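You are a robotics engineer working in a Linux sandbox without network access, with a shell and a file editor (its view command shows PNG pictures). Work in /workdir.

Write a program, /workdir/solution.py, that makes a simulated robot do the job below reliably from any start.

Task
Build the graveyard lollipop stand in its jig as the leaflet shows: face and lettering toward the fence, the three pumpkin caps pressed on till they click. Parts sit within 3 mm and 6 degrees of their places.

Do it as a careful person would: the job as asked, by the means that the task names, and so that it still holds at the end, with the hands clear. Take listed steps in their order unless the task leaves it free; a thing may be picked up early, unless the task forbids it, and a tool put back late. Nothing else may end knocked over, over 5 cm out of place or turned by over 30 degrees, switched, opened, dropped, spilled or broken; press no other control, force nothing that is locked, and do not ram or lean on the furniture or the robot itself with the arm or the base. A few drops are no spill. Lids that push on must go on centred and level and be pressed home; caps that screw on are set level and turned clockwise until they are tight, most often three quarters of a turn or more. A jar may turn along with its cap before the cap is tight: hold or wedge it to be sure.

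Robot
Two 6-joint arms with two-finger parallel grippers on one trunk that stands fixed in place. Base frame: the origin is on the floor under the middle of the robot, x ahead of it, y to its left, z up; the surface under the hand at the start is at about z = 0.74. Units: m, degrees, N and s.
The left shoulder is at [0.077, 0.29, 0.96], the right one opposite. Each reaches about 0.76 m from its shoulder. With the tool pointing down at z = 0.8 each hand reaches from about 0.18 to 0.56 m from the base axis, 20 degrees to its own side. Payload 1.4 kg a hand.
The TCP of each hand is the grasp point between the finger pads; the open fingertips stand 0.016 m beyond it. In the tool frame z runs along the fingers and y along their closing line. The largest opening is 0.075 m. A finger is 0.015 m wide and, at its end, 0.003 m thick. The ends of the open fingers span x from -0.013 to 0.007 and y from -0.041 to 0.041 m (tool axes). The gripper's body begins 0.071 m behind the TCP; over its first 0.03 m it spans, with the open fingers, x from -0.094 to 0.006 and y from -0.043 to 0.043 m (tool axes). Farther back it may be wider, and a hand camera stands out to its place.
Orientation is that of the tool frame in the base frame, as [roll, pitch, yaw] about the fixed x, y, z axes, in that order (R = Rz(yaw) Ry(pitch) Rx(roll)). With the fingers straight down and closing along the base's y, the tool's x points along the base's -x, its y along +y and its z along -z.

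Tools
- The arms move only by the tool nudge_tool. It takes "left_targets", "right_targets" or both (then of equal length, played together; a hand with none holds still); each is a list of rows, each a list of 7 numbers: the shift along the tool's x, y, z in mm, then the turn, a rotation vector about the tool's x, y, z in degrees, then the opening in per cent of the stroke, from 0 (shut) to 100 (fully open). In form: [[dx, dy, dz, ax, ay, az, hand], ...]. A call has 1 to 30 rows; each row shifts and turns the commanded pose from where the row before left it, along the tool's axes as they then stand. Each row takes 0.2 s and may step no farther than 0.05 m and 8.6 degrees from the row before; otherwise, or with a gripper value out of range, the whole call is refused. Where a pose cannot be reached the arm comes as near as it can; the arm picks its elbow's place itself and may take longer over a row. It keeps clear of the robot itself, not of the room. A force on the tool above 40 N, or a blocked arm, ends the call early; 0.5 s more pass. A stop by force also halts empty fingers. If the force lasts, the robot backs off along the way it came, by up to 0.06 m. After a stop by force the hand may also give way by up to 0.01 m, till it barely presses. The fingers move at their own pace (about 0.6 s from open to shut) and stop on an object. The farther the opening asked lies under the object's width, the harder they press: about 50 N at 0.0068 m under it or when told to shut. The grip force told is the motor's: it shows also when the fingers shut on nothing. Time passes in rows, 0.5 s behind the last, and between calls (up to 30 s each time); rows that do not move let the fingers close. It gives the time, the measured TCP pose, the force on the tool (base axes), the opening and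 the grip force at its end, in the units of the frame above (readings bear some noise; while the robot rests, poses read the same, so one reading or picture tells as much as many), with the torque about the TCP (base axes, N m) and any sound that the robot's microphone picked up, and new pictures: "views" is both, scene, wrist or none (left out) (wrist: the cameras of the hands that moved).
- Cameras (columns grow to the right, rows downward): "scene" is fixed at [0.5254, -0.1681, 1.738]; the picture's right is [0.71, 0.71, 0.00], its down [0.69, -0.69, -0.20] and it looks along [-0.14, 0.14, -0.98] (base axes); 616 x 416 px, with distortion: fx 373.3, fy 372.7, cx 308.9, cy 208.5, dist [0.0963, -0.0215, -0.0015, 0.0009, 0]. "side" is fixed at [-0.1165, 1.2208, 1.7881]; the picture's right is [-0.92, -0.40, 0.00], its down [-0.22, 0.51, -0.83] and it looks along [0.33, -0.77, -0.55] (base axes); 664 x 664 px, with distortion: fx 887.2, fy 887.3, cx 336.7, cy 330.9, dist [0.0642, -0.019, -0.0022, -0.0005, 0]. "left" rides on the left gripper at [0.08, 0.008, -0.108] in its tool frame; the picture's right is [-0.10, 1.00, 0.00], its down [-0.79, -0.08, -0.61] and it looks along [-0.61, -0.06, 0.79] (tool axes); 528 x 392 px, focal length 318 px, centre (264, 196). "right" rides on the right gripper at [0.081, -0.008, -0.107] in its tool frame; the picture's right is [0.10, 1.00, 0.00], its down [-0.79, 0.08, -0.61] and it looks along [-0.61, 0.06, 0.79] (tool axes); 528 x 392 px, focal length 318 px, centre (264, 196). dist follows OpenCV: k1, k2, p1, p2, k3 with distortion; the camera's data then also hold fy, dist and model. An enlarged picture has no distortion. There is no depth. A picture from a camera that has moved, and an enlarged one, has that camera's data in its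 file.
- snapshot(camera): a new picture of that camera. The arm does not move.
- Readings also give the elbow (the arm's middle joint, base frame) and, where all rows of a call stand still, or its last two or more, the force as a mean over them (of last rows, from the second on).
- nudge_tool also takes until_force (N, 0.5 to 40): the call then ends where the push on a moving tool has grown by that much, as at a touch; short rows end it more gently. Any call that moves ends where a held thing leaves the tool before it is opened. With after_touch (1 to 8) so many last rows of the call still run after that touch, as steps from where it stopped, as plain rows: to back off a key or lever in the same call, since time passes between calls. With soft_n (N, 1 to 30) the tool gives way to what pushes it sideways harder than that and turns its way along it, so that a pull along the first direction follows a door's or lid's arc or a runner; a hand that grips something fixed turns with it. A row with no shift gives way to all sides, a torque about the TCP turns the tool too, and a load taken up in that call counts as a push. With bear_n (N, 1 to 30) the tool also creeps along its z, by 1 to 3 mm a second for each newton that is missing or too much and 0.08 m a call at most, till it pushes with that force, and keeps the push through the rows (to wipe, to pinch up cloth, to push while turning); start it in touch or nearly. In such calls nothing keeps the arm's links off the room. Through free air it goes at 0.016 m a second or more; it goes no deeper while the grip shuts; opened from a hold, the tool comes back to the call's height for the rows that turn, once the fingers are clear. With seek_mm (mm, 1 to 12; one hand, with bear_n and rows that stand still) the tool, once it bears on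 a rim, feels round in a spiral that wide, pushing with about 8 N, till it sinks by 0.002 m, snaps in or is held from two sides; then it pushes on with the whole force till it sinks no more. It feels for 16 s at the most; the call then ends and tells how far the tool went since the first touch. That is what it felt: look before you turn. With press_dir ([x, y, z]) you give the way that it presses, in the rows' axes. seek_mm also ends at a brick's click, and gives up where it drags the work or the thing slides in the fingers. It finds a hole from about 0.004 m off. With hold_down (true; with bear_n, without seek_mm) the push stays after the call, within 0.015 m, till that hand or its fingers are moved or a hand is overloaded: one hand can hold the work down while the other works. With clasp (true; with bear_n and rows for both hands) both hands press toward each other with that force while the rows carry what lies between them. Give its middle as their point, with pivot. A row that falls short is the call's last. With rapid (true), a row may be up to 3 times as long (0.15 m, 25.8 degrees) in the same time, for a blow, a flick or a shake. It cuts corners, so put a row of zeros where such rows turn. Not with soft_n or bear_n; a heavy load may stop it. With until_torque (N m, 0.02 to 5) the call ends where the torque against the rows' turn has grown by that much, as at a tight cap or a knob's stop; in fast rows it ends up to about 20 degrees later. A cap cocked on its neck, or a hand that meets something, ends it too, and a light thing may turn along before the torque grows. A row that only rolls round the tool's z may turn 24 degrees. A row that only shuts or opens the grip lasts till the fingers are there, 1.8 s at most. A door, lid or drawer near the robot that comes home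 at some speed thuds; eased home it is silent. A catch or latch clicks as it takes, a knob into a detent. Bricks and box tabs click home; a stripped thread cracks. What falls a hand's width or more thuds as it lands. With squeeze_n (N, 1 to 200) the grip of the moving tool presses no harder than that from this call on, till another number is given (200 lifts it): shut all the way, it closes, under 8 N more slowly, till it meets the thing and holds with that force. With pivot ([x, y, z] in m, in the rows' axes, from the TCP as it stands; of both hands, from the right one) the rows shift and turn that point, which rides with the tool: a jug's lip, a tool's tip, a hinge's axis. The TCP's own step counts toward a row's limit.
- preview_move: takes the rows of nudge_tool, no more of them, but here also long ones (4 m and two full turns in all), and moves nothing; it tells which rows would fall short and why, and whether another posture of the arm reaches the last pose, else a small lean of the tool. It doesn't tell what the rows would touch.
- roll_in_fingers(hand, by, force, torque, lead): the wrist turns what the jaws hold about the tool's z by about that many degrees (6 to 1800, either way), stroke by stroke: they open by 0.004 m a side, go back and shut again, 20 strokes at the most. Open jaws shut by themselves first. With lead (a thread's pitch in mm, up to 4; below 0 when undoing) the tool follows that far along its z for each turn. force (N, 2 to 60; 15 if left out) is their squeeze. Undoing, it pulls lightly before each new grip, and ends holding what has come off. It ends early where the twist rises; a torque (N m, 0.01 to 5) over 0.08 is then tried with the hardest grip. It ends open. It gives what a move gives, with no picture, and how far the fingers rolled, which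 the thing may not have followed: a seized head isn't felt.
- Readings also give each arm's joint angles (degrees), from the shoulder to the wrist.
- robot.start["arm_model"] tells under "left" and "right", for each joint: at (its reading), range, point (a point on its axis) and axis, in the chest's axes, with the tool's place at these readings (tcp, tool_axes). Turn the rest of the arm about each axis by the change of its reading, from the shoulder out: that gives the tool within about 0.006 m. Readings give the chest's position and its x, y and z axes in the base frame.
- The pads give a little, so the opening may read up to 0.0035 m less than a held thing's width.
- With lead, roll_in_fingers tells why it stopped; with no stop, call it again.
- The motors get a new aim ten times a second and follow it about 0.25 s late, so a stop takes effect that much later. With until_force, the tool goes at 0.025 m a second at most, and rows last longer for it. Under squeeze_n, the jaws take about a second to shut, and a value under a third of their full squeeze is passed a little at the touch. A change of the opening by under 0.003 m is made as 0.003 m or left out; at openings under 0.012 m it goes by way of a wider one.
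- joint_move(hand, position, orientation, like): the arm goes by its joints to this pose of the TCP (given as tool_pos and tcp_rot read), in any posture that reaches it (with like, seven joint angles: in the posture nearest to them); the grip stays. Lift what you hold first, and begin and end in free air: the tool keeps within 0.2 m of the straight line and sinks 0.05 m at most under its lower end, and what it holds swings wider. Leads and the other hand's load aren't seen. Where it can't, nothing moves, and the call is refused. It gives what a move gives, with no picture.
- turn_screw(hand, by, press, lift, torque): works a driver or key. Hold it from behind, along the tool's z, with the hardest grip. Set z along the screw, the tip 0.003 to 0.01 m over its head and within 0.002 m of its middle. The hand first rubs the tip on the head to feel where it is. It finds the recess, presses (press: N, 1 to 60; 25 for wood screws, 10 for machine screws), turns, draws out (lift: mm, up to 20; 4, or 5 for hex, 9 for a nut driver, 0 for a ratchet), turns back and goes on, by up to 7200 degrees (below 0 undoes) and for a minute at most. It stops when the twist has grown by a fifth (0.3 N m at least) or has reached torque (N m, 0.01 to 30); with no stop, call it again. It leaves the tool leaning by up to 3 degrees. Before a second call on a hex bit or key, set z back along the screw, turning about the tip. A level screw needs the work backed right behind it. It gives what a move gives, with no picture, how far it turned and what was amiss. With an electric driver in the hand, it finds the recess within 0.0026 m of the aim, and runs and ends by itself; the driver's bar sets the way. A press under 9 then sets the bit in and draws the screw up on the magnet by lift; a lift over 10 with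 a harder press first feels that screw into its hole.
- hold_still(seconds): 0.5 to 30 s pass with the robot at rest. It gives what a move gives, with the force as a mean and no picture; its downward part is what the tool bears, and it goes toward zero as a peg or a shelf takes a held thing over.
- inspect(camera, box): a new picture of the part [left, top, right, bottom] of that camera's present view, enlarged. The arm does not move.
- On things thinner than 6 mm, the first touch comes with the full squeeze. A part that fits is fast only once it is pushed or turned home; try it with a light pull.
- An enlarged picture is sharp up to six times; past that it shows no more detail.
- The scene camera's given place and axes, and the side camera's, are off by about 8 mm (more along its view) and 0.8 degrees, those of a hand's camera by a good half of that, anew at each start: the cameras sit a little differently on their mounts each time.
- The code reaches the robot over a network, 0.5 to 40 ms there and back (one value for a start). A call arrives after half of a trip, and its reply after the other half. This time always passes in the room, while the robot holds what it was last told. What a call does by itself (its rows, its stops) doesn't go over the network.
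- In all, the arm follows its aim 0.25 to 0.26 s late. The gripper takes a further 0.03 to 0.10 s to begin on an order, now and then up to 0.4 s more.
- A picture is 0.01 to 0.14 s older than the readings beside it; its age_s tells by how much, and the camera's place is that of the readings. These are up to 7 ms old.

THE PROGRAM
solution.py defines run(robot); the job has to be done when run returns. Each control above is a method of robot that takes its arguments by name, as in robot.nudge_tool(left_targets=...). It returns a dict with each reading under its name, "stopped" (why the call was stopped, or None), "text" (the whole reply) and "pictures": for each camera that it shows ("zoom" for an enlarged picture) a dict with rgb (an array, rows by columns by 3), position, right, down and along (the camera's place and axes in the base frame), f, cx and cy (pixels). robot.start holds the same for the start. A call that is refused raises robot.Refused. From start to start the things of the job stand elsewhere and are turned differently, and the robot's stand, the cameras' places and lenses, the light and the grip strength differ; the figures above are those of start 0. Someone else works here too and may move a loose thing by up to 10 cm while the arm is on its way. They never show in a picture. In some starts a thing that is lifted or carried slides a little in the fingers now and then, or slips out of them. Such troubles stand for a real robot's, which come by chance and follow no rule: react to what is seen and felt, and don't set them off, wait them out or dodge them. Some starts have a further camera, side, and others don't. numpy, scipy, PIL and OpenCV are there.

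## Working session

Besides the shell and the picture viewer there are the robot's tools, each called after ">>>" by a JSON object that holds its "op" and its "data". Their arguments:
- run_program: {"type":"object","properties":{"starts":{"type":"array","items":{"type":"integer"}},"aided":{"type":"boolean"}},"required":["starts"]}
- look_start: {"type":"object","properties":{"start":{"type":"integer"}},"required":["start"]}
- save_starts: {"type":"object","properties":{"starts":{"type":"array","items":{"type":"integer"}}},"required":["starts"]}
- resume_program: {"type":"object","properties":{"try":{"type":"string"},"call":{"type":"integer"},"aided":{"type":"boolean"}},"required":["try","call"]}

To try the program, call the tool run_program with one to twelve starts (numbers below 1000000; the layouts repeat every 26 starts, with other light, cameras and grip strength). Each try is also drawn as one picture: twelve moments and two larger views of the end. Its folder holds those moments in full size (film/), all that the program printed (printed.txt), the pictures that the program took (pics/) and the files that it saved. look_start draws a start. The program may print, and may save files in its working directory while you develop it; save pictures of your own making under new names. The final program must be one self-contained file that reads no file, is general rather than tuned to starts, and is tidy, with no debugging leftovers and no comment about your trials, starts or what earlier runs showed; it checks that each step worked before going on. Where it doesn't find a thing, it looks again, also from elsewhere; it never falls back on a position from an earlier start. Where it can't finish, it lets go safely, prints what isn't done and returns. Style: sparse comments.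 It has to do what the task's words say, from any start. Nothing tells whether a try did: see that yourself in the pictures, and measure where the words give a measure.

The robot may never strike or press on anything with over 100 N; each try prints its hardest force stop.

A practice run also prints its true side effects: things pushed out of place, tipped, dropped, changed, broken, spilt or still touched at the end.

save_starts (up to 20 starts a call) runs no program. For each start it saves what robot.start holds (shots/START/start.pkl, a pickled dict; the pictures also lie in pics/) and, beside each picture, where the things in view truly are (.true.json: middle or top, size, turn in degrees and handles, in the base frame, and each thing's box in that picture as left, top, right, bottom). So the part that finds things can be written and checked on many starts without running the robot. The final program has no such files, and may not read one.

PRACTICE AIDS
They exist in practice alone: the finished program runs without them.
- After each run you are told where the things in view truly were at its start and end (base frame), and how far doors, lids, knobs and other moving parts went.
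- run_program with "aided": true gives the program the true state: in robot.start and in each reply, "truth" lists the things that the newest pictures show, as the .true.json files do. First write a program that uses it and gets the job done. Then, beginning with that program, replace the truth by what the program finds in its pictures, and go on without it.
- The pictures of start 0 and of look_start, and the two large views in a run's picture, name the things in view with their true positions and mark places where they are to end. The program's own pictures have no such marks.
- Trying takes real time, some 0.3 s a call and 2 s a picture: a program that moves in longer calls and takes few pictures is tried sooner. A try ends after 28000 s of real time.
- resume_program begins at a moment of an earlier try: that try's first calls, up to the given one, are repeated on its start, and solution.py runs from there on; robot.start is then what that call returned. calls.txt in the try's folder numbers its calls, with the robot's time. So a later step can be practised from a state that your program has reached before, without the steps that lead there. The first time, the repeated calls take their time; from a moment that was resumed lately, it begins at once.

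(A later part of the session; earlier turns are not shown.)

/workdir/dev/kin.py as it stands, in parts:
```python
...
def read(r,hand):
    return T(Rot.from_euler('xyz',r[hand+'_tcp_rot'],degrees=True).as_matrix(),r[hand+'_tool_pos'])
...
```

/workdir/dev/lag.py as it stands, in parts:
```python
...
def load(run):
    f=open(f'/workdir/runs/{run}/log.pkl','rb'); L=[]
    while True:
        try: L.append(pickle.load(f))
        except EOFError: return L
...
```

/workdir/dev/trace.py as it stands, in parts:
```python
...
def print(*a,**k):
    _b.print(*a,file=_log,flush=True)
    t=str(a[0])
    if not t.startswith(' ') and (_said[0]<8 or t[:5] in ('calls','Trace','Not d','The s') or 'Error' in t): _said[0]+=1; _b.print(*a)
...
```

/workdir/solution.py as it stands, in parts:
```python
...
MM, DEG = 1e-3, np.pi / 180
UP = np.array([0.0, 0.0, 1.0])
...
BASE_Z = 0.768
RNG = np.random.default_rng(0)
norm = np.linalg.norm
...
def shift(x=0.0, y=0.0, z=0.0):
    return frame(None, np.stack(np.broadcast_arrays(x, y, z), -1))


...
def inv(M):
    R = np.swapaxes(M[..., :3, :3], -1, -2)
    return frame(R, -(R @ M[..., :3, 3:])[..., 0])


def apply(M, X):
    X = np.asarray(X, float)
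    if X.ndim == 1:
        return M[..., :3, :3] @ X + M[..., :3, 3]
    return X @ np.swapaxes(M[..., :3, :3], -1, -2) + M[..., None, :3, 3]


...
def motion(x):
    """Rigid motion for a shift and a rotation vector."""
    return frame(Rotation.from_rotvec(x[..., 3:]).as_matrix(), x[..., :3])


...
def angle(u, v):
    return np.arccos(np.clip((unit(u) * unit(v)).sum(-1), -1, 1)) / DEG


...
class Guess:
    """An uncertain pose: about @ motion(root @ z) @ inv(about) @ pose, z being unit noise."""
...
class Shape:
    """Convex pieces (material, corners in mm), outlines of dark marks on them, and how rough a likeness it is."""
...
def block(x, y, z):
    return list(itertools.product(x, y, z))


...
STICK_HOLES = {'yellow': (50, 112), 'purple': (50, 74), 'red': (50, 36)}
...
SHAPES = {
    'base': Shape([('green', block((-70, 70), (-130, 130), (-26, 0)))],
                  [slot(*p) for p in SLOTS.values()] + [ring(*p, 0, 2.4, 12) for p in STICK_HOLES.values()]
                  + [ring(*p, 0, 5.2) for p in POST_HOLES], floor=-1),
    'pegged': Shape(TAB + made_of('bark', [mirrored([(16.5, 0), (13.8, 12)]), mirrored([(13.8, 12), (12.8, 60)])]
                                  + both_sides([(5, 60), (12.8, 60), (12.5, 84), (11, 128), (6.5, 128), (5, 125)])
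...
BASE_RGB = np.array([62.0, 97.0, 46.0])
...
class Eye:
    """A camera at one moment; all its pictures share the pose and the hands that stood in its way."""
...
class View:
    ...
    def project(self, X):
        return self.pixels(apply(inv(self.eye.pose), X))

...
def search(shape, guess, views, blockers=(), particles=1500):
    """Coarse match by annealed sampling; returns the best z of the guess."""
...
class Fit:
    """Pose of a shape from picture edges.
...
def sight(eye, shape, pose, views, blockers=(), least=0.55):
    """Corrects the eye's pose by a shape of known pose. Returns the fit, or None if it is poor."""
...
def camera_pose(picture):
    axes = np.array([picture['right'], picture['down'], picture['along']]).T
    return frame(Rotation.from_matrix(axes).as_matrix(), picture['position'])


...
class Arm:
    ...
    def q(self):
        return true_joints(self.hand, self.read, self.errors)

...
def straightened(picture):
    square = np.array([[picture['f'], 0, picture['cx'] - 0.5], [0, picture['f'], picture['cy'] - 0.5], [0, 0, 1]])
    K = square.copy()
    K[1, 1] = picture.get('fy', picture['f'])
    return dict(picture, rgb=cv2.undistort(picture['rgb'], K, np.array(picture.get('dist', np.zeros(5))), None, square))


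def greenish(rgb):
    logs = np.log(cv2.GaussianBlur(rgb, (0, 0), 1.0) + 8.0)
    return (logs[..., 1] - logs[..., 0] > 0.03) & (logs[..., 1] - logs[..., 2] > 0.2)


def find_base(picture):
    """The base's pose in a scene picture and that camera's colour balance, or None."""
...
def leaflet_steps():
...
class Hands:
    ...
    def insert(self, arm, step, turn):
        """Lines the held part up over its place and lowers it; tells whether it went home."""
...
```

```bash
cd /workdir && grep -n "def base_views" -A32 solution.py; grep -n "    def fit" -A22 solution.py; grep -n "def seated" -A6 solution.py; cat src/55_calibrate.py; grep -n "def look" -A22 solution.py;  grep -n "def enlarge" -A25 solution.py; grep -n "^class Thing" -A45 solution.py; cat /tmp/k.py
```

```text
2201:    def base_views(self, arm, X):
2202-        """Views whose camera pose is corrected by what they show of the base."""
2203-        rig, views = self.rig, self.views_of(arm, X)
2204-        sight(views[0].eye, rig.base.shape, rig.base.pose, views, rig.blockers(rig.base))
2205-        return views
2206-
2207-    def vantage(self, arm, X, distances, unlike=(), but=(), elevation=45, keep_off=()):
2208-        """A posture whose camera sees the points X well, from another side than the directions unlike."""
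2209-        rig, other, middle = self.rig, self.rig.other(arm), X.mean(0)
2210-        q = np.vstack([rig.vantages(arm, middle, span, count, (-25, 75))
2211-                       for span, count in ((distances, 2500), ((distances[1], 0.5), 800))])
2212-        lenses = (arm.forward(q) @ arm.lens)[:, :3, 3]
2213-        rays = unit(lenses - middle)
2214-        cost = (arm.strain(q) + ((angle(rays, UP) - 90 + elevation) / 30) ** 2 + 7 * norm(lenses - middle, axis=1)
2215-                + 0.7 * norm((q - arm.q) * LEVER, axis=1))
2216-        for ray in unlike:
2217-            cost += 3 * (rays @ unit(ray)) ** 4
2218-        free = []
2219-        for batch in np.array_split(np.argsort(cost), len(q) // 200 + 1):
2220-            batch = batch[rig.clearance(arm, q[batch], WIDE, apart=0.015) > 0.015]
2221-            for posture in keep_off:
2222-                batch = batch[gap_to_spheres(*arm.spheres(q[batch], WIDE), *other.spheres(posture)) > 0.02]
2223-            free += list(batch)
2224-            if len(free) > 100:
2225-                break
2226-        if not free:
2227-            raise Trouble('no place to look from')
2228-        spheres = arm_at(other, keep_off[0] if len(keep_off) else other.q, other.width)
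2229-        blockers = rig.blockers(*but)
2230-        return q[min(free[:150], key=lambda k: cost[k] + 6 * (shaded(lenses[k], X, spheres, RADII)
2231-                                                             | hidden(lenses[k], X, blockers)).mean())]
2232-
2233-    def watch(self, arm, *where, **how):
2240:    def fit(self, part, guess, views, least=0.5):
2241-        """Sets a resting part's pose from the views if they show it."""
2242-        fit = Fit(part.shape, guess, views, self.rig.blockers(part))
2243-        if fit.support < least or fit.points < 25:
2244-            return None
2245-        part.put(fit.pose)
2246-        return fit
2247-
2248-    def expect(self, part, guess, views, least=0.5):
2249-        if not self.fit(part, guess, views, least):
2250-            part.lost = True
2251-            raise Trouble(f'the {part.kind} is not where it was')
2252-
2253-    def resting(self, part, mm, turn):
2254-        return Guess(part.pose, (mm, mm, 2.0), (2, 2, turn), frame(None, apply(part.pose, part.shape.middle)))
2255-
2256-    def seated(self, part):
2257-        return Guess(part.pose, (1, 1, 1), (3, 3, 1.5), part.pose)
2258-
2259-    def examine(self, part, in_place=False):
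2260-        """Looks at a resting part from two sides and settles how it lies. Returns the views."""
2261-        rig, kind, skin = self.rig, part.kind, skin_of(part)
2262-        arm, at = self.nearer_arm(skin.mean(0)), apply(part.pose, anchor(kind))
2256:    def seated(self, part):
2257-        return Guess(part.pose, (1, 1, 1), (3, 3, 1.5), part.pose)
2258-
2259-    def examine(self, part, in_place=False):
2260-        """Looks at a resting part from two sides and settles how it lies. Returns the views."""
2261-        rig, kind, skin = self.rig, part.kind, skin_of(part)
2262-        arm, at = self.nearer_arm(skin.mean(0)), apply(part.pose, anchor(kind))
# ------------------------------------------------------------- calibration

def straightened(picture):
    square = np.array([[picture['f'], 0, picture['cx'] - 0.5], [0, picture['f'], picture['cy'] - 0.5], [0, 0, 1]])
    K = square.copy()
    K[1, 1] = picture.get('fy', picture['f'])
    return dict(picture, rgb=cv2.undistort(picture['rgb'], K, np.array(picture.get('dist', np.zeros(5))), None, square))


def greenish(rgb):
    logs = np.log(cv2.GaussianBlur(rgb, (0, 0), 1.0) + 8.0)
    return (logs[..., 1] - logs[..., 0] > 0.03) & (logs[..., 1] - logs[..., 2] > 0.2)


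def find_base(picture):
    """The base's pose in a scene picture and that camera's colour balance, or None."""
    pose = camera_pose(picture)
    _, labels, stats, _ = cv2.connectedComponentsWithStats(greenish(picture['rgb']).astype(np.uint8))
    best = None
    for k in 1 + np.argsort(-stats[1:, cv2.CC_STAT_AREA])[:6]:
        balance = BASE_RGB / np.maximum(np.median(picture['rgb'][labels == k], 0), 1)
        view = View(picture, Eye(Guess(pose), balance))
        X = view.ground(np.argwhere(labels == k)[:, ::-1] + 0.5, BASE_Z)
        middle, sides, turn = cv2.minAreaRect(X[:, :2].astype(np.float32))
        if not (0.09 < min(sides) < 0.2 and 0.15 < max(sides) < 0.32):
            continue
        turn = (turn + 90 * (sides[0] > sides[1]) + 90) % 180 - 90
        fit = Fit(SHAPES['base'], Guess(shift(*middle, BASE_Z) @ rz(turn), (15, 15, 10), (0.5, 0.5, 4)), [view])
        if fit.support > (best[0] if best else 0.55):
            best = fit.support, shift(*fit.pose[:2, 3], BASE_Z) @ rz(heading(fit.pose)), balance
    return best and best[1:]


def next_vantage(rig, arm, first):
    """The view of the base that tells most about the unknowns."""
    q = rig.vantages(arm, rig.base.pose[:3, 3], (0.3, 0.38) if first else (0.2, 0.34), 3000, (-20, 50), 0.1)
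    local = apply(inv(arm.forward(q) @ arm.lens), apply(rig.base.pose, SKINS['base']))
    framed = (np.abs(local[..., :2] / local[..., 2:]) < (0.75, 0.55)).all(-1).mean(1)
    q = q[framed > (0.9 if first else 0.75)][:300]
    q = q[rig.clearance(arm, q) > 0.015][:40]
    noise = np.array([1 * MM] * 3 + [0.2 * DEG] * 3)[:, None]
    gains = []
    for each in q:
        A = rig.sensitivity(arm, arm.as_read(each))[0] @ rig.root / noise
        gains.append(np.linalg.slogdet(np.eye(6) + A @ A.T)[1] - 1.0 * norm((each - arm.q) * LEVER))
    if not gains:
        raise Trouble('no view of the base')
    return q[np.argmax(gains)]


def calibrate(rig, arm, wanted=12):
    seen = 0
    for _ in range(2 * wanted):
        rig.move(arm, next_vantage(rig, arm, seen < 2))
        view = rig.look(arm)
        green = greenish(view.raw)
        if seen < 3 and green.mean() > 0.05:
            arm.balance = BASE_RGB / np.median(view.raw[green], 0)
        root = view.eye.guess.root
        view.eye.guess.root = np.linalg.cholesky(root @ root.T + np.diag([4 * MM] * 3 + [1 * DEG] * 3) ** 2)
        view = View(view.picture, Eye(view.eye.guess, arm.balance, rig.hands()))
        if sight(view.eye, rig.base.shape, rig.base.pose, [view], least=0.7):
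            rig.learn(arm, view.eye)
            seen += 1
            if seen == wanted:
                return
    raise Trouble(f'the {arm.hand} camera does not make out the base')


1090:    def look(self, arm):
1091-        self.wait()
1092-        return View(self.robot.snapshot(camera=arm.hand)['pictures'][arm.hand], self.eye(arm))
1093-
1094-    def enlarge(self, camera, view, X):
1095-        """An enlarged picture of the part of a view that shows the points X, or None."""
1096-        uv = view.project(X)
1097-        if not view.shows(uv, 0).any():
1098-            return None
1099-        uv = np.clip(uv, 0, view.size)
1100-        most = min(4.0, 4500 * norm(X.mean(0) - view.eye.pose[:3, 3]) / view.f)
1101-        size = view.size * max(((uv.max(0) - uv.min(0) + 16) / view.size).max(), 1 / most)
1102-        if size[0] > 0.8 * view.size[0]:
1103-            return None
1104-        corner = np.clip((uv.max(0) + uv.min(0) - size) / 2, 0, view.size - size)
1105-        box = [int(v) for v in (*corner, *(corner + size))]
1106-        return View(self.robot.inspect(camera=camera, box=box)['pictures']['zoom'], view.eye)
1107-
1108-    # Motion
1109-
1110-    def clearance(self, arm, q, opening=None, things=None, apart=0.012):
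1111-        X, radii = arm.spheres(q, opening)
1112-        return np.minimum(gap_to_room(X, radii, self.loose() if things is None else things),
1094:    def enlarge(self, camera, view, X):
1095-        """An enlarged picture of the part of a view that shows the points X, or None."""
1096-        uv = view.project(X)
1097-        if not view.shows(uv, 0).any():
1098-            return None
1099-        uv = np.clip(uv, 0, view.size)
1100-        most = min(4.0, 4500 * norm(X.mean(0) - view.eye.pose[:3, 3]) / view.f)
1101-        size = view.size * max(((uv.max(0) - uv.min(0) + 16) / view.size).max(), 1 / most)
1102-        if size[0] > 0.8 * view.size[0]:
1103-            return None
1104-        corner = np.clip((uv.max(0) + uv.min(0) - size) / 2, 0, view.size - size)
1105-        box = [int(v) for v in (*corner, *(corner + size))]
1106-        return View(self.robot.inspect(camera=camera, box=box)['pictures']['zoom'], view.eye)
1107-
1108-    # Motion
1109-
1110-    def clearance(self, arm, q, opening=None, things=None, apart=0.012):
1111-        X, radii = arm.spheres(q, opening)
1112-        return np.minimum(gap_to_room(X, radii, self.loose() if things is None else things),
1113-                          gap_to_spheres(X, radii, *self.other(arm).spheres()) - apart)
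1114-
1115-    def send(self, arm, aims, spare=4, **options):
1116-        """Plays commanded poses. A few that the arm cannot reach are left out; at more it stops before them."""
1117-        while len(aims):
1118-            lag = arm.sent @ inv(arm.aim)
1119-            steps, heads = rows_through(arm.sent, drawn_in(arm.hand, lag @ aims))
735:class Thing:
736-    """Something in the room; it counts as lost while its place is not known."""
737-
738-    def __init__(self, kind, pose=None, shape=None):
739-        self.kind, self.pose, self.shape = kind, pose, shape or SHAPES[kind]
740-        self.lost = pose is None
741-        self.racked = self.handled = self.slipped = False
742-        self.past = self.evidence = None
743-        self.sweeps = 0
744-
745-    def put(self, pose):
746-        self.pose, self.lost = pose, False
747-
748-
749-def fixture(pose, x, y, z, kind='fixture'):
750-    return Thing(kind, pose, Shape([('wood', block(x, y, z))]))
751-
752-
753-def zone(pose, x, y, z):
754-    """Space to keep out of; unlike a fixture it hides nothing."""
755-    return fixture(pose, x, y, z, 'zone')
756-
757-
758-def hand_spheres():
759-    """Rows of x, y, z, radius, and the side to which the sphere moves as the hand opens."""
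760-    rows = []
761-    for z in (14.5, 11.5, 7.5, 2.5, -4, -11, -19, -29, -41, -56):
762-        r = np.interp(-z, (-16, 0, 13, 40, 56), (1.5, 3.25, 4.75, 9.5, 13.5))
763-        back = np.interp(-z, (-16, 32, 53), (-6, -50, -94))
764-        rows += [(x, side * r, z, r, side * 500) for x in np.linspace(back + r, 6 - r, 5) for side in (-1, 1)]
765-    rows += [(x, y, -78, 14, 0) for x in np.linspace(-85, -3, 5) for y in np.linspace(-34, 34, 4)]
766-    rows += [(-44, 0, z, 33, 0) for z in (-112, -140, -168, -196)]
767-    rows += [(x, 0, -122, 12, 0) for x in (-5, 10, 25, 40, 55, 70)]
768-    rows += [(87, y, -119, 17, 0) for y in (-9, 9)]
769-    return np.array(rows) * MM
770-
771-
772-HAND = hand_spheres()
773-LIMBS = [np.array(rows) * MM for rows in (
774-    [(0, 0, 100, 45), (0, 0, 180, 45), (0, 0, 264, 65)],
775-    [(-60, 0, z, 40) for z in (20, 75, 130, 185)],
776-    [(0, 0, 0, 45), (0, 0, 74, 38), (-40, 0, 74, 38), (-68, 0, 74, 38)])]
777-OUTERMOST = np.union1d(ConvexHull(HAND[:, :3] + WIDE * HAND[:, 4:] * (0, 1, 0)).vertices, np.arange(20, len(HAND), 7))
778-RADII = np.concatenate([HAND[:, 3]] + [limb[:, 3] for limb in LIMBS])
779-
780-
import sys,glob,re,cv2,numpy as np
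run,a,b=sys.argv[1],int(sys.argv[2]),int(sys.argv[3]); pat=sys.argv[4] if len(sys.argv)>4 else ''
F=sorted((int(re.search(r'/(\d+)_\w+\.png',f).group(1)),f) for f in glob.glob(f'/workdir/runs/{run}/pics/*.png'))
I=[]
for n,f in F:
    if a<=n<=b and re.search(pat,f.split('/')[-1]):
        im=cv2.resize(cv2.imread(f),(396,294),interpolation=cv2.INTER_AREA); im=(255*(im/255)**0.75).astype(np.uint8); cv2.putText(im,f.split('/')[-1],(4,16),0,0.55,(255,255,255),2); I.append(im)
I=I[-16:]; I+=[I[0]*0]*(-len(I)%4)
cv2.imwrite('/tmp/s.png',np.vstack([np.hstack(I[k:k+4]) for k in range(0,len(I),4)]))
```

```bash
cd /workdir && cat runs/060_start1318/pics/2586_zoom.json; echo; grep -n "def camera_pose" -A5 solution.py; grep -n "def leaflet_steps" -A22 solution.py; grep -n "^class Step" -A18 solution.py; grep -n "def eye" -A12 solution.py; ls shots | sort -n | tr '\n' ' '; python3 -c "
import pickle; L=pickle.load(open('dev/layouts.pkl','rb')); print(type(L), list(L)[:30] if isinstance(L,dict) else len(L))"
```

```text
{"position": [0.4115, -0.2075, 1.025], "right": [-0.6931, 0.6669, -0.2733], "down": [0.3067, 0.6161, 0.7256], "along": [0.6523, 0.4191, -0.6317], "f": 1271.0, "cx": -268.0, "cy": 332.0, "age_s": 0.048}
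877:def camera_pose(picture):
878-    axes = np.array([picture['right'], picture['down'], picture['along']]).T
879-    return frame(Rotation.from_matrix(axes).as_matrix(), picture['position'])
880-
881-
882-def rows_through(start, aims):
1416:def leaflet_steps():
1417-    pegged = Step('pegged', SLOTS['pegged'], 0, 15)
1418-    posts = [Step('post', place, 0, 14) for place in POST_HOLES]
1419-    return ([pegged, Step('forked', SLOTS['pegged'], 0, 128, [pegged], 90)]
1420-            + [Step(kind, place, -STICK_DEPTH, STICK_DEPTH) for kind, place in STICK_HOLES.items()]
1421-            + [Step(kind, SLOTS[kind], 0, 15) for kind in ('ghost', 'round', 'pointed', 'cross')]
1422-            + posts + [Step('rail', POST_HOLES[1], 22, 20, posts)]
1423-            + [Step('cap', place, 31, 11, [post]) for place, post in zip(POST_HOLES, posts)])
1424-
1425-
1426-def surroundings(base):
1427-    """The jig, the wall and the other kit."""
1428-    return [zone(base, (-84, 84), (-104, 104), (-30, -10)), zone(base, (-50, 50), (-144, 144), (-30, -10)),
1429-            zone(base, (-500, 500), (-520, -420), (-30, 900)), *(zone(base, *box) for box in OTHER_KIT)]
1430-
1431-
1432-# ------------------------------------------------------------ fallen parts
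1433-
1434-@functools.lru_cache(None)
1435-def facets(kind, count=360):
1436-    """Points spread evenly over a part's surface, with their normals and materials."""
1437-    shape = SHAPES[kind]
1438-    hulls = [ConvexHull(corners) for corners in shape.corners]
1396:class Step:
1397-    """A part's place on the base, how far above it the way in begins, and the steps whose parts it goes onto."""
1398-
1399-    def __init__(self, kind, place, z, rise, on=(), turn=0):
1400-        self.kind, self.rise, self.on = kind, rise * MM, on
1401-        self.at = shift(place[0] * MM, place[1] * MM, z * MM) @ rz(turn)
1402-        self.part = None
1403-        self.done = self.clicked = self.doubted = False
1404-        self.relays = self.reseats = 0
1405-
1406-    def goal(self, base):
1407-        if len(self.on) == 1:
1408-            return self.on[0].part.pose @ inv(self.on[0].at) @ self.at
1409-        if self.on:
1410-            tops = apply(inv(base), [apply(step.part.pose, (0, 0, step.part.shape.high[2])) for step in self.on])
1411-            along = tops[-1] - tops[0]
1412-            return base @ shift(*tops.mean(0)[:2], self.at[2, 3]) @ rz(-np.arctan2(along[0], along[1]) / DEG)
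1413-        return base @ self.at
1414-
349:def eye(y, z, wide, high):
350-    a = np.arange(14) * 2 * np.pi / 14
351-    return np.stack([np.full(14, -4.5), y - wide * np.cos(a), z + high * np.sin(a)], 1), np.array([-1.0, 0, 0])
352-
353-
354-def made_of(material, pieces):
355-    return [(material, corners) for corners in pieces]
356-
357-
358-# Places on the base: x away from the fence, y to the left, mm from its middle.
359-SLOTS = {'pegged': (20, -90), 'ghost': (50, -18), 'round': (-2, 98), 'cross': (-2, 40), 'pointed': (-2, -18)}
360-STICK_HOLES = {'yellow': (50, 112), 'purple': (50, 74), 'red': (50, 36)}
361-POST_HOLES = [(-52, -105), (-52, 0), (-52, 105)]
--
1049:    def eye(self, arm):
1050-        by_z, by_play = self.sensitivity(arm, arm.read)
1051-        A = np.c_[1.5 * by_z @ self.root, 1.5 * by_play, np.diag([0.5 * MM] * 3 + [0.1 * DEG] * 3)]
1052-        pose = arm.pose @ arm.lens
1053-        guess = Guess(pose, about=pose)
1054-        guess.root = np.linalg.cholesky(A @ A.T)
1055-        return Eye(guess, arm.balance, self.hands())
1056-
1057-    def learn(self, arm, eye):
1058-        """Refits the unknowns with one more sighting of the base."""
1059-        A = np.c_[adjoint(inv(eye.pose)) @ eye.guess.gain(), self.sensitivity(arm, arm.read)[1]]
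1060-        whiten = np.linalg.inv(np.linalg.cholesky(A @ A.T + np.diag([0.2 * MM] * 3 + [0.03 * DEG] * 3) ** 2))
1061-        self.sightings.append((arm, arm.read, inv(eye.pose) @ self.base.pose, whiten))
0 1 2 3 4 5 6 7 8 9 10 11 12 13 14 15 <class 'dict'> [0, 1, 2, 3, 4, 5, 6, 7, 8, 9, 10, 11, 12, 13, 14, 15]
```

```bash
cd /workdir && cat > dev/endfit.py <<'E'
"""Offsets of the lollipops (and of the ghost, as a control) from the last review's pictures of a try."""
import sys,glob,re,json
sys.path.insert(0,'/workdir')
import numpy as np, cv2
from solution import *
BASES={1314:(.602,-.085),1315:(.551,-.085),1316:(.551,-.135),1318:(.551,-.135),1321:(.551,-.035),1325:(.551,-.035)}
def load(f):
    d=json.load(open(f[:-3]+'json')); d['rgb']=cv2.imread(f)[...,::-1].copy(); return d
for run in sys.argv[1:]:
    F=sorted((int(re.search(r'/(\d+)_\w+\.png',f).group(1)),f) for f in glob.glob(f'runs/{run}/pics/*.png'))
    n=int(run.split('start')[1])
    if n in BASES: base=shift(*BASES[n],BASE_Z)
    else:
        sc=[f for k,f in F if 'scene' in f and k>0][0]; b=find_base(straightened(load(sc)))[0]
        base=shift(round((b[0,3]-.001)/.05)*.05+.001, round((b[1,3]-.015)/.05)*.05+.015, BASE_Z)
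    first=min(max(k for k,f in F if h in f) for h in ('left','right'))
    pics=[(f,load(f)) for k,f in F if k>=first]
    steps=leaflet_steps(); placed={k:(SHAPES[s.kind],base@s.at) for k,s in enumerate(steps)}
    views=[]; sup=[]
    for f,p in pics:
        if 'zoom' in f: continue
        balance=BASE_RGB/np.median(p['rgb'][greenish(p['rgb'])],0)
        best=None
        for t in range(14):
            pose=camera_pose(p)@motion(np.r_[RNG.normal(0,.004,3),RNG.normal(0,2.5*DEG,3)])
            eye=Eye(Guess(pose,8,3,pose),balance); fit=sight(eye,SHAPES['base'],base,[View(p,eye)],list(placed.values()),.3)
            if fit and (not best or fit.support>best[0]): best=fit.support,eye.pose
            if best and best[0]>.8 and t>2: break
        eye=Eye(Guess(best[1],2,.5,best[1]),balance)
        mine=[View(q,eye) for g,q in pics if norm(np.subtract(q['position'],p['position']))<.002]
        fit=sight(eye,SHAPES['base'],base,mine,list(placed.values()),.3); sup.append(round(fit.support,2)); views.append(mine)
    out=[]
    for k,s in enumerate(steps):
        if s.kind not in ('yellow','purple','red','ghost'): continue
        shape,pose=placed[k]; mid=apply(pose,shape.middle)
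        close=[min(m[2:],key=lambda v:norm(v.project(mid)-v.size/2)) for m in views]
        round_=s.kind!='ghost'
        g=Guess(pose,(.1,.1,.5) if round_ else (.5,.5,.5),(4,4,1),pose@shift(z=.01*round_))
        fit=Fit(shape,g,close,[b for j,b in placed.items() if j!=k])
        fit=Fit(shape,g,close,[b for j,b in placed.items() if j!=k]) if fit.support<.6 else fit
        d=(apply(fit.pose,shape.middle)-mid)/MM
        out.append(f'{s.kind[0]} {norm(d):.2f}mm ({d[0]:+.1f},{d[1]:+.1f},{d[2]:+.1f}) {angle(fit.pose[:3,2],UP):.1f}deg s{fit.support:.2f}')
    print(n,sup,' | '.join(out),flush=True)
E
time (python3 dev/endfit.py 060_start1314 060_start1315 060_start1316 060_start1318 060_start1321 060_start1325 > /tmp/a.txt 2>&1 & python3 dev/endfit.py 058_start1308 058_start1313 058_start1304 058_start1311 058_start1317 058_start1320 > /tmp/b.txt 2>&1; wait); cat /tmp/a.txt /tmp/b.txt
```

```text
1314 [np.float32(0.87), np.float32(0.74)] y 2.80mm (-0.0,-2.8,+0.0) 3.9deg s0.82 | p 0.64mm (+0.1,+0.5,-0.4) 0.6deg s0.69 | r 3.00mm (-3.0,-0.4,+0.0) 4.1deg s0.73 | g 0.89mm (-0.1,+0.9,-0.2) 1.2deg s0.67
1315 [np.float32(0.96), np.float32(0.77)] y 7.65mm (-6.6,+3.9,-0.6) 10.6deg s0.28 | p 2.95mm (-0.2,-2.9,-0.1) 4.1deg s0.55 | r 2.01mm (-0.2,+2.0,-0.1) 2.8deg s0.50 | g 0.21mm (+0.1,+0.2,-0.1) 0.1deg s0.72
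1316 [np.float32(0.57), np.float32(0.7)] y 2.92mm (-0.4,-2.9,-0.1) 4.0deg s0.56 | p 3.28mm (-0.0,-3.3,-0.0) 4.5deg s0.47 | r 4.62mm (-3.1,-3.4,-0.2) 6.4deg s0.54 | g 3.12mm (-0.8,-3.0,+0.1) 4.6deg s0.63
1318 [np.float32(0.57), np.float32(0.83)] y 2.65mm (-0.1,-2.6,+0.3) 3.7deg s0.86 | p 1.45mm (-0.9,-1.1,+0.3) 1.9deg s0.85 | r 2.72mm (+0.9,-2.5,+0.1) 3.7deg s0.80 | g 0.21mm (+0.1,+0.1,-0.1) 0.1deg s0.76
1321 [np.float32(0.43), np.float32(0.88)] y 1.89mm (+0.8,+1.7,+0.1) 2.6deg s0.92 | p 0.85mm (+0.5,+0.5,-0.4) 1.1deg s0.71 | r 0.73mm (-0.7,-0.1,+0.3) 0.9deg s0.71 | g 0.60mm (-0.5,+0.1,+0.3) 0.7deg s0.63
1325 [np.float32(0.6), np.float32(0.82)] y 2.39mm (+0.2,-2.4,-0.2) 3.3deg s0.54 | p 1.88mm (-0.2,+1.9,-0.1) 2.6deg s0.66 | r 0.99mm (+0.8,-0.5,-0.2) 1.3deg s0.60 | g 1.29mm (+0.8,+0.0,-1.0) 0.1deg s0.65
1308 [np.float32(0.67), np.float32(0.68)] y 2.88mm (-0.4,-2.9,-0.0) 4.0deg s0.59 | p 2.54mm (+0.6,+2.5,+0.1) 3.5deg s0.66 | r 2.70mm (+2.7,-0.5,-0.1) 3.7deg s0.71 | g 0.36mm (-0.2,+0.0,-0.3) 0.4deg s0.78
Traceback (most recent call last):
  File "/workdir/dev/endfit.py", line 31, in <module>
    fit=sight(eye,SHAPES['base'],base,mine,list(placed.values()),.3); sup.append(round(fit.support,2)); views.append(mine)
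                                                                                       ^^^^^^^^^^^
AttributeError: 'NoneType' object has no attribute 'support'
real	2m59.477s
user	3m46.687s
sys	0m5.079s
```

```bash
cd /workdir && grep -n "^class Shape" -A45 solution.py | head -70 && python3 - <<'E'
s=open('dev/endfit.py').read()
a=s.index("        best=None"); b=s.index("    out=[]")
s=s[:a]+'''        tries=[]
        for t in range(30):
            pose=camera_pose(p)@motion(np.r_[RNG.normal(0,.006,3),RNG.normal(0,3*DEG,3)]) if t%3<2 or not tries else max(tries,key=lambda x:x[0])[1]
            eye=Eye(Guess(pose,8,3,pose),balance); fit=sight(eye,WHOLE,base,[View(p,eye)],(),.2)
            if fit: tries.append((fit.support,eye.pose))
            top=sorted(x[0] for x in tries)[-3:]
            if len(top)==3 and top[0]>.68 and top[2]-top[0]<.02: break
        pose=max(tries,key=lambda x:x[0])[1]
        eye=Eye(Guess(pose),balance)
        mine=[View(q,eye) for g,q in pics if norm(np.subtract(q['position'],p['position']))<.002]
        for _ in range(2):
            fit=Fit(WHOLE,Guess(base,3,1),mine,[placed[j] for j in (2,3,4)],start=np.zeros(6))
            eye.guess=Guess(base@inv(fit.pose)@eye.pose)
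        sup.append(round(float(fit.support),2)); views.append(mine)
'''+s[b:]
s=s.replace("def load(f):",'''WHOLE=Shape([('green',block((-70,70),(-130,130),(-26,0)))]+[(m,apply(s.at,c)/MM) for s in leaflet_steps() if s.kind not in (*STICK_HOLES,'ghost','pegged','forked') for m,c in zip(SHAPES[s.kind].materials,SHAPES[s.kind].corners)],floor=-1)
def load(f):''')
open('dev/endfit.py','w').write(s)
E
export OMP_NUM_THREADS=1 OPENBLAS_NUM_THREADS=1
time (timeout 560 python3 dev/endfit.py 060_start1314 060_start1315 060_start1316 060_start1318 060_start1321 060_start1325 > /tmp/a.txt 2>&1 & timeout 560 python3 dev/endfit.py 058_start1308 058_start1313 058_start1304 058_start1311 058_start1317 058_start1320 > /tmp/b.txt 2>&1; wait); cat /tmp/a.txt /tmp/b.txt
```

```text
264:class Shape:
265-    """Convex pieces (material, corners in mm), outlines of dark marks on them, and how rough a likeness it is."""
266-
267-    def __init__(self, pieces, marks=(), floor=-np.inf, rough=0.15):
268-        self.rough = rough * MM
269-        self.materials = np.array([material for material, _ in pieces])
270-        self.corners = [np.asarray(corners, float) * MM for _, corners in pieces]
271-        planes, edges, self.starts = [], [], []
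272-        for k, corners in enumerate(self.corners):
273-            hull = ConvexHull(corners)
274-            self.starts.append(len(planes))
275-            planes += list(np.unique(hull.equations.round(7), axis=0))
276-            for i, around in enumerate(hull.neighbors):
277-                for corner, j in enumerate(around):
278-                    n1, n2 = hull.equations[[i, j], :3]
279-                    if i < j and n1 @ n2 < 0.9999:
280-                        a, b = corners[np.delete(hull.simplices[i], corner)]
281-                        edges.append(np.r_[a, b, n1, n2, k])
282-        self.planes = np.array(planes)
283-        self.edges = np.array([e for e in edges if min(e[2], e[5]) > floor * MM])
284-        self.marks = np.array([np.r_[a * MM, b * MM, face] for loop, face in marks
285-                               for a, b in zip(loop, np.roll(loop, -1, 0))]).reshape(-1, 9)
286-        self.boxes = [np.array([bound(corners, 0) for corners in self.corners]) for bound in (np.min, np.max)]
287-        every = np.vstack(self.corners)
288-        self.low, self.high = every.min(0), every.max(0)
289-        self.middle = (self.low + self.high) / 2
290-        self.radius = norm(every - self.middle, axis=1).max()
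291-
292-    def cast(self, origin, rays):
293-        """Depth (in ray lengths, inf for a miss), piece and surface normal of the first hits."""
294-        along = rays @ self.planes[:, :3].T
295-        t = -(self.planes[:, :3] @ origin + self.planes[:, 3]) / np.where(along == 0, 1e-12, along)
296-        entering = np.where(along < 0, t, -np.inf)
297-        enter = np.maximum.reduceat(entering, self.starts, axis=1)
298-        leave = np.minimum.reduceat(np.where(along >= 0, t, np.inf), self.starts, axis=1)
299-        enter = np.where((enter < leave) & (enter > 0), enter, np.inf)
300-        depth = enter.min(1)
301-        return depth, enter.argmin(1), self.planes[(entering == depth[:, None]).argmax(1), :3]
302-
303-    def distance(self, X, pieces=slice(None)):
304-        """Lower bound on the distance of points from the shape; below zero inside."""
305-        by_planes = np.maximum.reduceat(X @ self.planes[:, :3].T + self.planes[:, 3], self.starts, axis=1)
306-        by_boxes = outside(X[:, None], *self.boxes)
307-        return np.where(by_boxes > 0, np.maximum(by_planes, by_boxes), by_planes)[:, pieces].min(1, initial=np.inf)
308-
309-    def skin(self):
1314 [0.84, 0.84] y 2.72mm (+0.3,-2.7,+0.1) 3.8deg s0.83 | p 0.45mm (+0.4,+0.2,+0.1) 0.6deg s0.81 | r 2.76mm (-2.7,-0.7,+0.1) 3.8deg s0.84 | g 0.31mm (+0.1,+0.3,-0.1) 0.6deg s0.75
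1315 [0.79, 0.75] y 2.45mm (-2.4,+0.5,-0.0) 3.4deg s0.80 | p 2.95mm (-0.1,-2.9,+0.3) 4.1deg s0.89 | r 1.99mm (-0.1,+2.0,+0.3) 2.7deg s0.77 | g 0.57mm (+0.4,-0.3,-0.2) 0.8deg s0.82
1316 [0.84, 0.73] y 0.37mm (+0.3,-0.2,+0.2) 0.5deg s0.66 | p 0.33mm (+0.1,+0.3,+0.1) 0.4deg s0.77 | r 2.72mm (-2.7,+0.5,+0.1) 3.8deg s0.85 | g 0.92mm (-0.4,+0.3,-0.8) 0.4deg s0.83
1318 [0.85, 0.84] y 2.53mm (-0.3,-2.5,+0.2) 3.5deg s0.80 | p 1.48mm (-1.1,-0.9,+0.3) 2.0deg s0.84 | r 2.48mm (+0.8,-2.3,-0.0) 3.4deg s0.79 | g 0.39mm (+0.0,+0.4,-0.1) 0.5deg s0.75
1321 [0.75, 0.8] y 2.17mm (+1.0,+1.9,+0.1) 3.0deg s0.97 | p 0.83mm (+0.6,+0.6,-0.1) 1.1deg s0.76 | r 0.27mm (-0.1,+0.2,-0.0) 0.3deg s0.73 | g 0.76mm (+0.5,+0.5,-0.2) 0.7deg s0.65
1325 [0.87, 0.89] y 2.84mm (-0.2,-2.8,+0.4) 3.9deg s0.77 | p 1.81mm (-0.6,+1.6,+0.5) 2.4deg s0.80 | r 0.96mm (+0.4,-0.7,+0.5) 1.1deg s0.86 | g 0.60mm (+0.3,+0.1,-0.5) 0.2deg s0.72
1308 [0.75, 0.72] y 3.20mm (+0.2,-3.2,+0.2) 4.4deg s0.72 | p 2.29mm (+0.8,+2.1,+0.5) 3.1deg s0.66 | r 3.16mm (+3.1,-0.6,+0.5) 4.3deg s0.66 | g 0.48mm (+0.4,-0.3,+0.2) 0.4deg s0.78
1313 [0.79, 0.82] y 0.31mm (+0.2,-0.1,+0.1) 0.3deg s0.89 | p 2.81mm (-0.5,-2.8,+0.1) 3.9deg s0.80 | r 0.37mm (-0.3,+0.2,+0.2) 0.4deg s0.74 | g 0.38mm (-0.3,+0.2,-0.2) 0.4deg s0.80
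1304 [0.81, 0.78] y 2.98mm (+1.0,-2.8,-0.0) 4.1deg s0.76 | p 2.50mm (+0.4,+2.5,+0.0) 3.5deg s0.93 | r 2.74mm (-2.7,+0.4,+0.1) 3.8deg s0.84 | g 0.33mm (-0.1,+0.1,-0.3) 0.4deg s0.65
1311 [0.72, 0.8] y 0.61mm (-0.4,+0.4,+0.2) 0.8deg s0.62 | p 0.41mm (-0.4,-0.2,+0.1) 0.5deg s0.68 | r 1.26mm (+0.1,-1.2,+0.2) 1.7deg s0.79 | g 0.21mm (+0.1,+0.1,+0.1) 0.5deg s0.75
1317 [0.8, 0.75] y 2.62mm (-2.6,+0.2,-0.2) 3.6deg s0.74 | p 2.54mm (-0.3,-2.5,-0.3) 3.5deg s0.88 | r 0.52mm (+0.4,-0.1,-0.3) 0.6deg s0.93 | g 0.16mm (-0.1,+0.1,-0.1) 0.4deg s0.71
1320 [0.87, 0.83] y 2.91mm (-1.2,-2.7,+0.2) 4.0deg s0.88 | p 2.61mm (-0.4,-2.6,-0.0) 3.6deg s0.81 | r 1.72mm (+1.7,-0.3,-0.0) 2.3deg s0.83 | g 0.80mm (+0.1,+0.4,-0.7) 0.2deg s0.63
real	2m11.740s
user	3m57.676s
sys	0m6.069s
```

```bash
cd /workdir && for d in runs/058_* runs/060_*; do echo "$d: $(tr '\n' '|' < $d/printed.txt | cut -c1-300)"; done; grep -n "seemed to be" -B22 -A4 solution.py | sed -n 1,70p; cmp solution.py dev/final_058.py && echo same
```

```text
runs/058_start1304: The stand is built.|
runs/058_start1308: the right arm was stopped: stopped in row 6 (right hand): the held thing left the tool; the commanded pose is now the measured one|The stand is built.|
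runs/058_start1311: The stand is built.|
runs/058_start1313: the right arm was stopped: stopped in row 16 (right hand): the force on the tool passed its limit at 40 N (the readings are from after the stop); the commanded pose is now the measured one|The stand is built.|
runs/058_start1317: The stand is built.|
runs/058_start1320: the post is not where it was|The stand is built.|
runs/060_start1314: The stand is built.|
runs/060_start1315: The stand is built.|
runs/060_start1316: the cap is not where it seemed to be|The stand is built.|
runs/060_start1318: The stand is built.|
runs/060_start1321: the cap is not where it was|The stand is built.|
runs/060_start1325: the cap is not where it seemed to be|The stand is built.|
2263-        views, wide, poses, blockers = [], [], [part.pose], rig.blockers(part)
2264-        for elevation in (58, 40):
2265-            self.watch(arm, skin, (0.2, 0.3), [view.eye.pose[:3, 3] - skin.mean(0) for view in wide], [part], elevation)
2266-            new = self.views_of(arm, surround(part, 0.035 if part.evidence else 0.02))
2267-            views, wide = views + new, wide + new[:1]
2268-        if part.evidence:
2269-            evidence = [Evidence(kind, view, self.survey.solids(part)) for view in wide]
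2270-            found = tumbled_poses(kind, apply(part.pose, facets(kind)[0].mean(0)), [part.evidence, *evidence])[0]
2271-            poses += found + [pose @ rz(180) for pose in found if kind == 'ghost']
2272-        if not (part.racked or in_place):
2273-            x, y = grid(*[np.arange(-0.02, 0.0201, 0.002)] * 2)
2274-            supports = self.survey.supports()
2275-            spots = at + np.c_[x, y, 0 * x]
2276-            spots[:, 2] = ground_level(spots, supports)
2277-            if kind == 'rail':
2278-                spots = np.vstack([spots, spots * (1, 1, 0) + part.pose[2, 3] * UP])
2279-            found = likely_poses(part, views[0], spots, blockers, LOOKS[kind][2], count=4)
2280-            poses += [draped(kind, pose, supports) for pose in found]
2281-        fit = best_fit(part, poses, views, blockers, (4, 4, 2), (4, 4, 4))
2282-        if not fit:
2283-            part.lost = True
2284-            self.survey.phantoms += [] if in_place else [(kind, at)]
2285:            raise Trouble(f'the {kind} is not where it seemed to be')
2286-        part.put(fit.pose)
2287-        if kind in LETTERING and faces_back(part, views, blockers):
2288-            part.put(part.pose @ rz(180))
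2289-        return views
same
```

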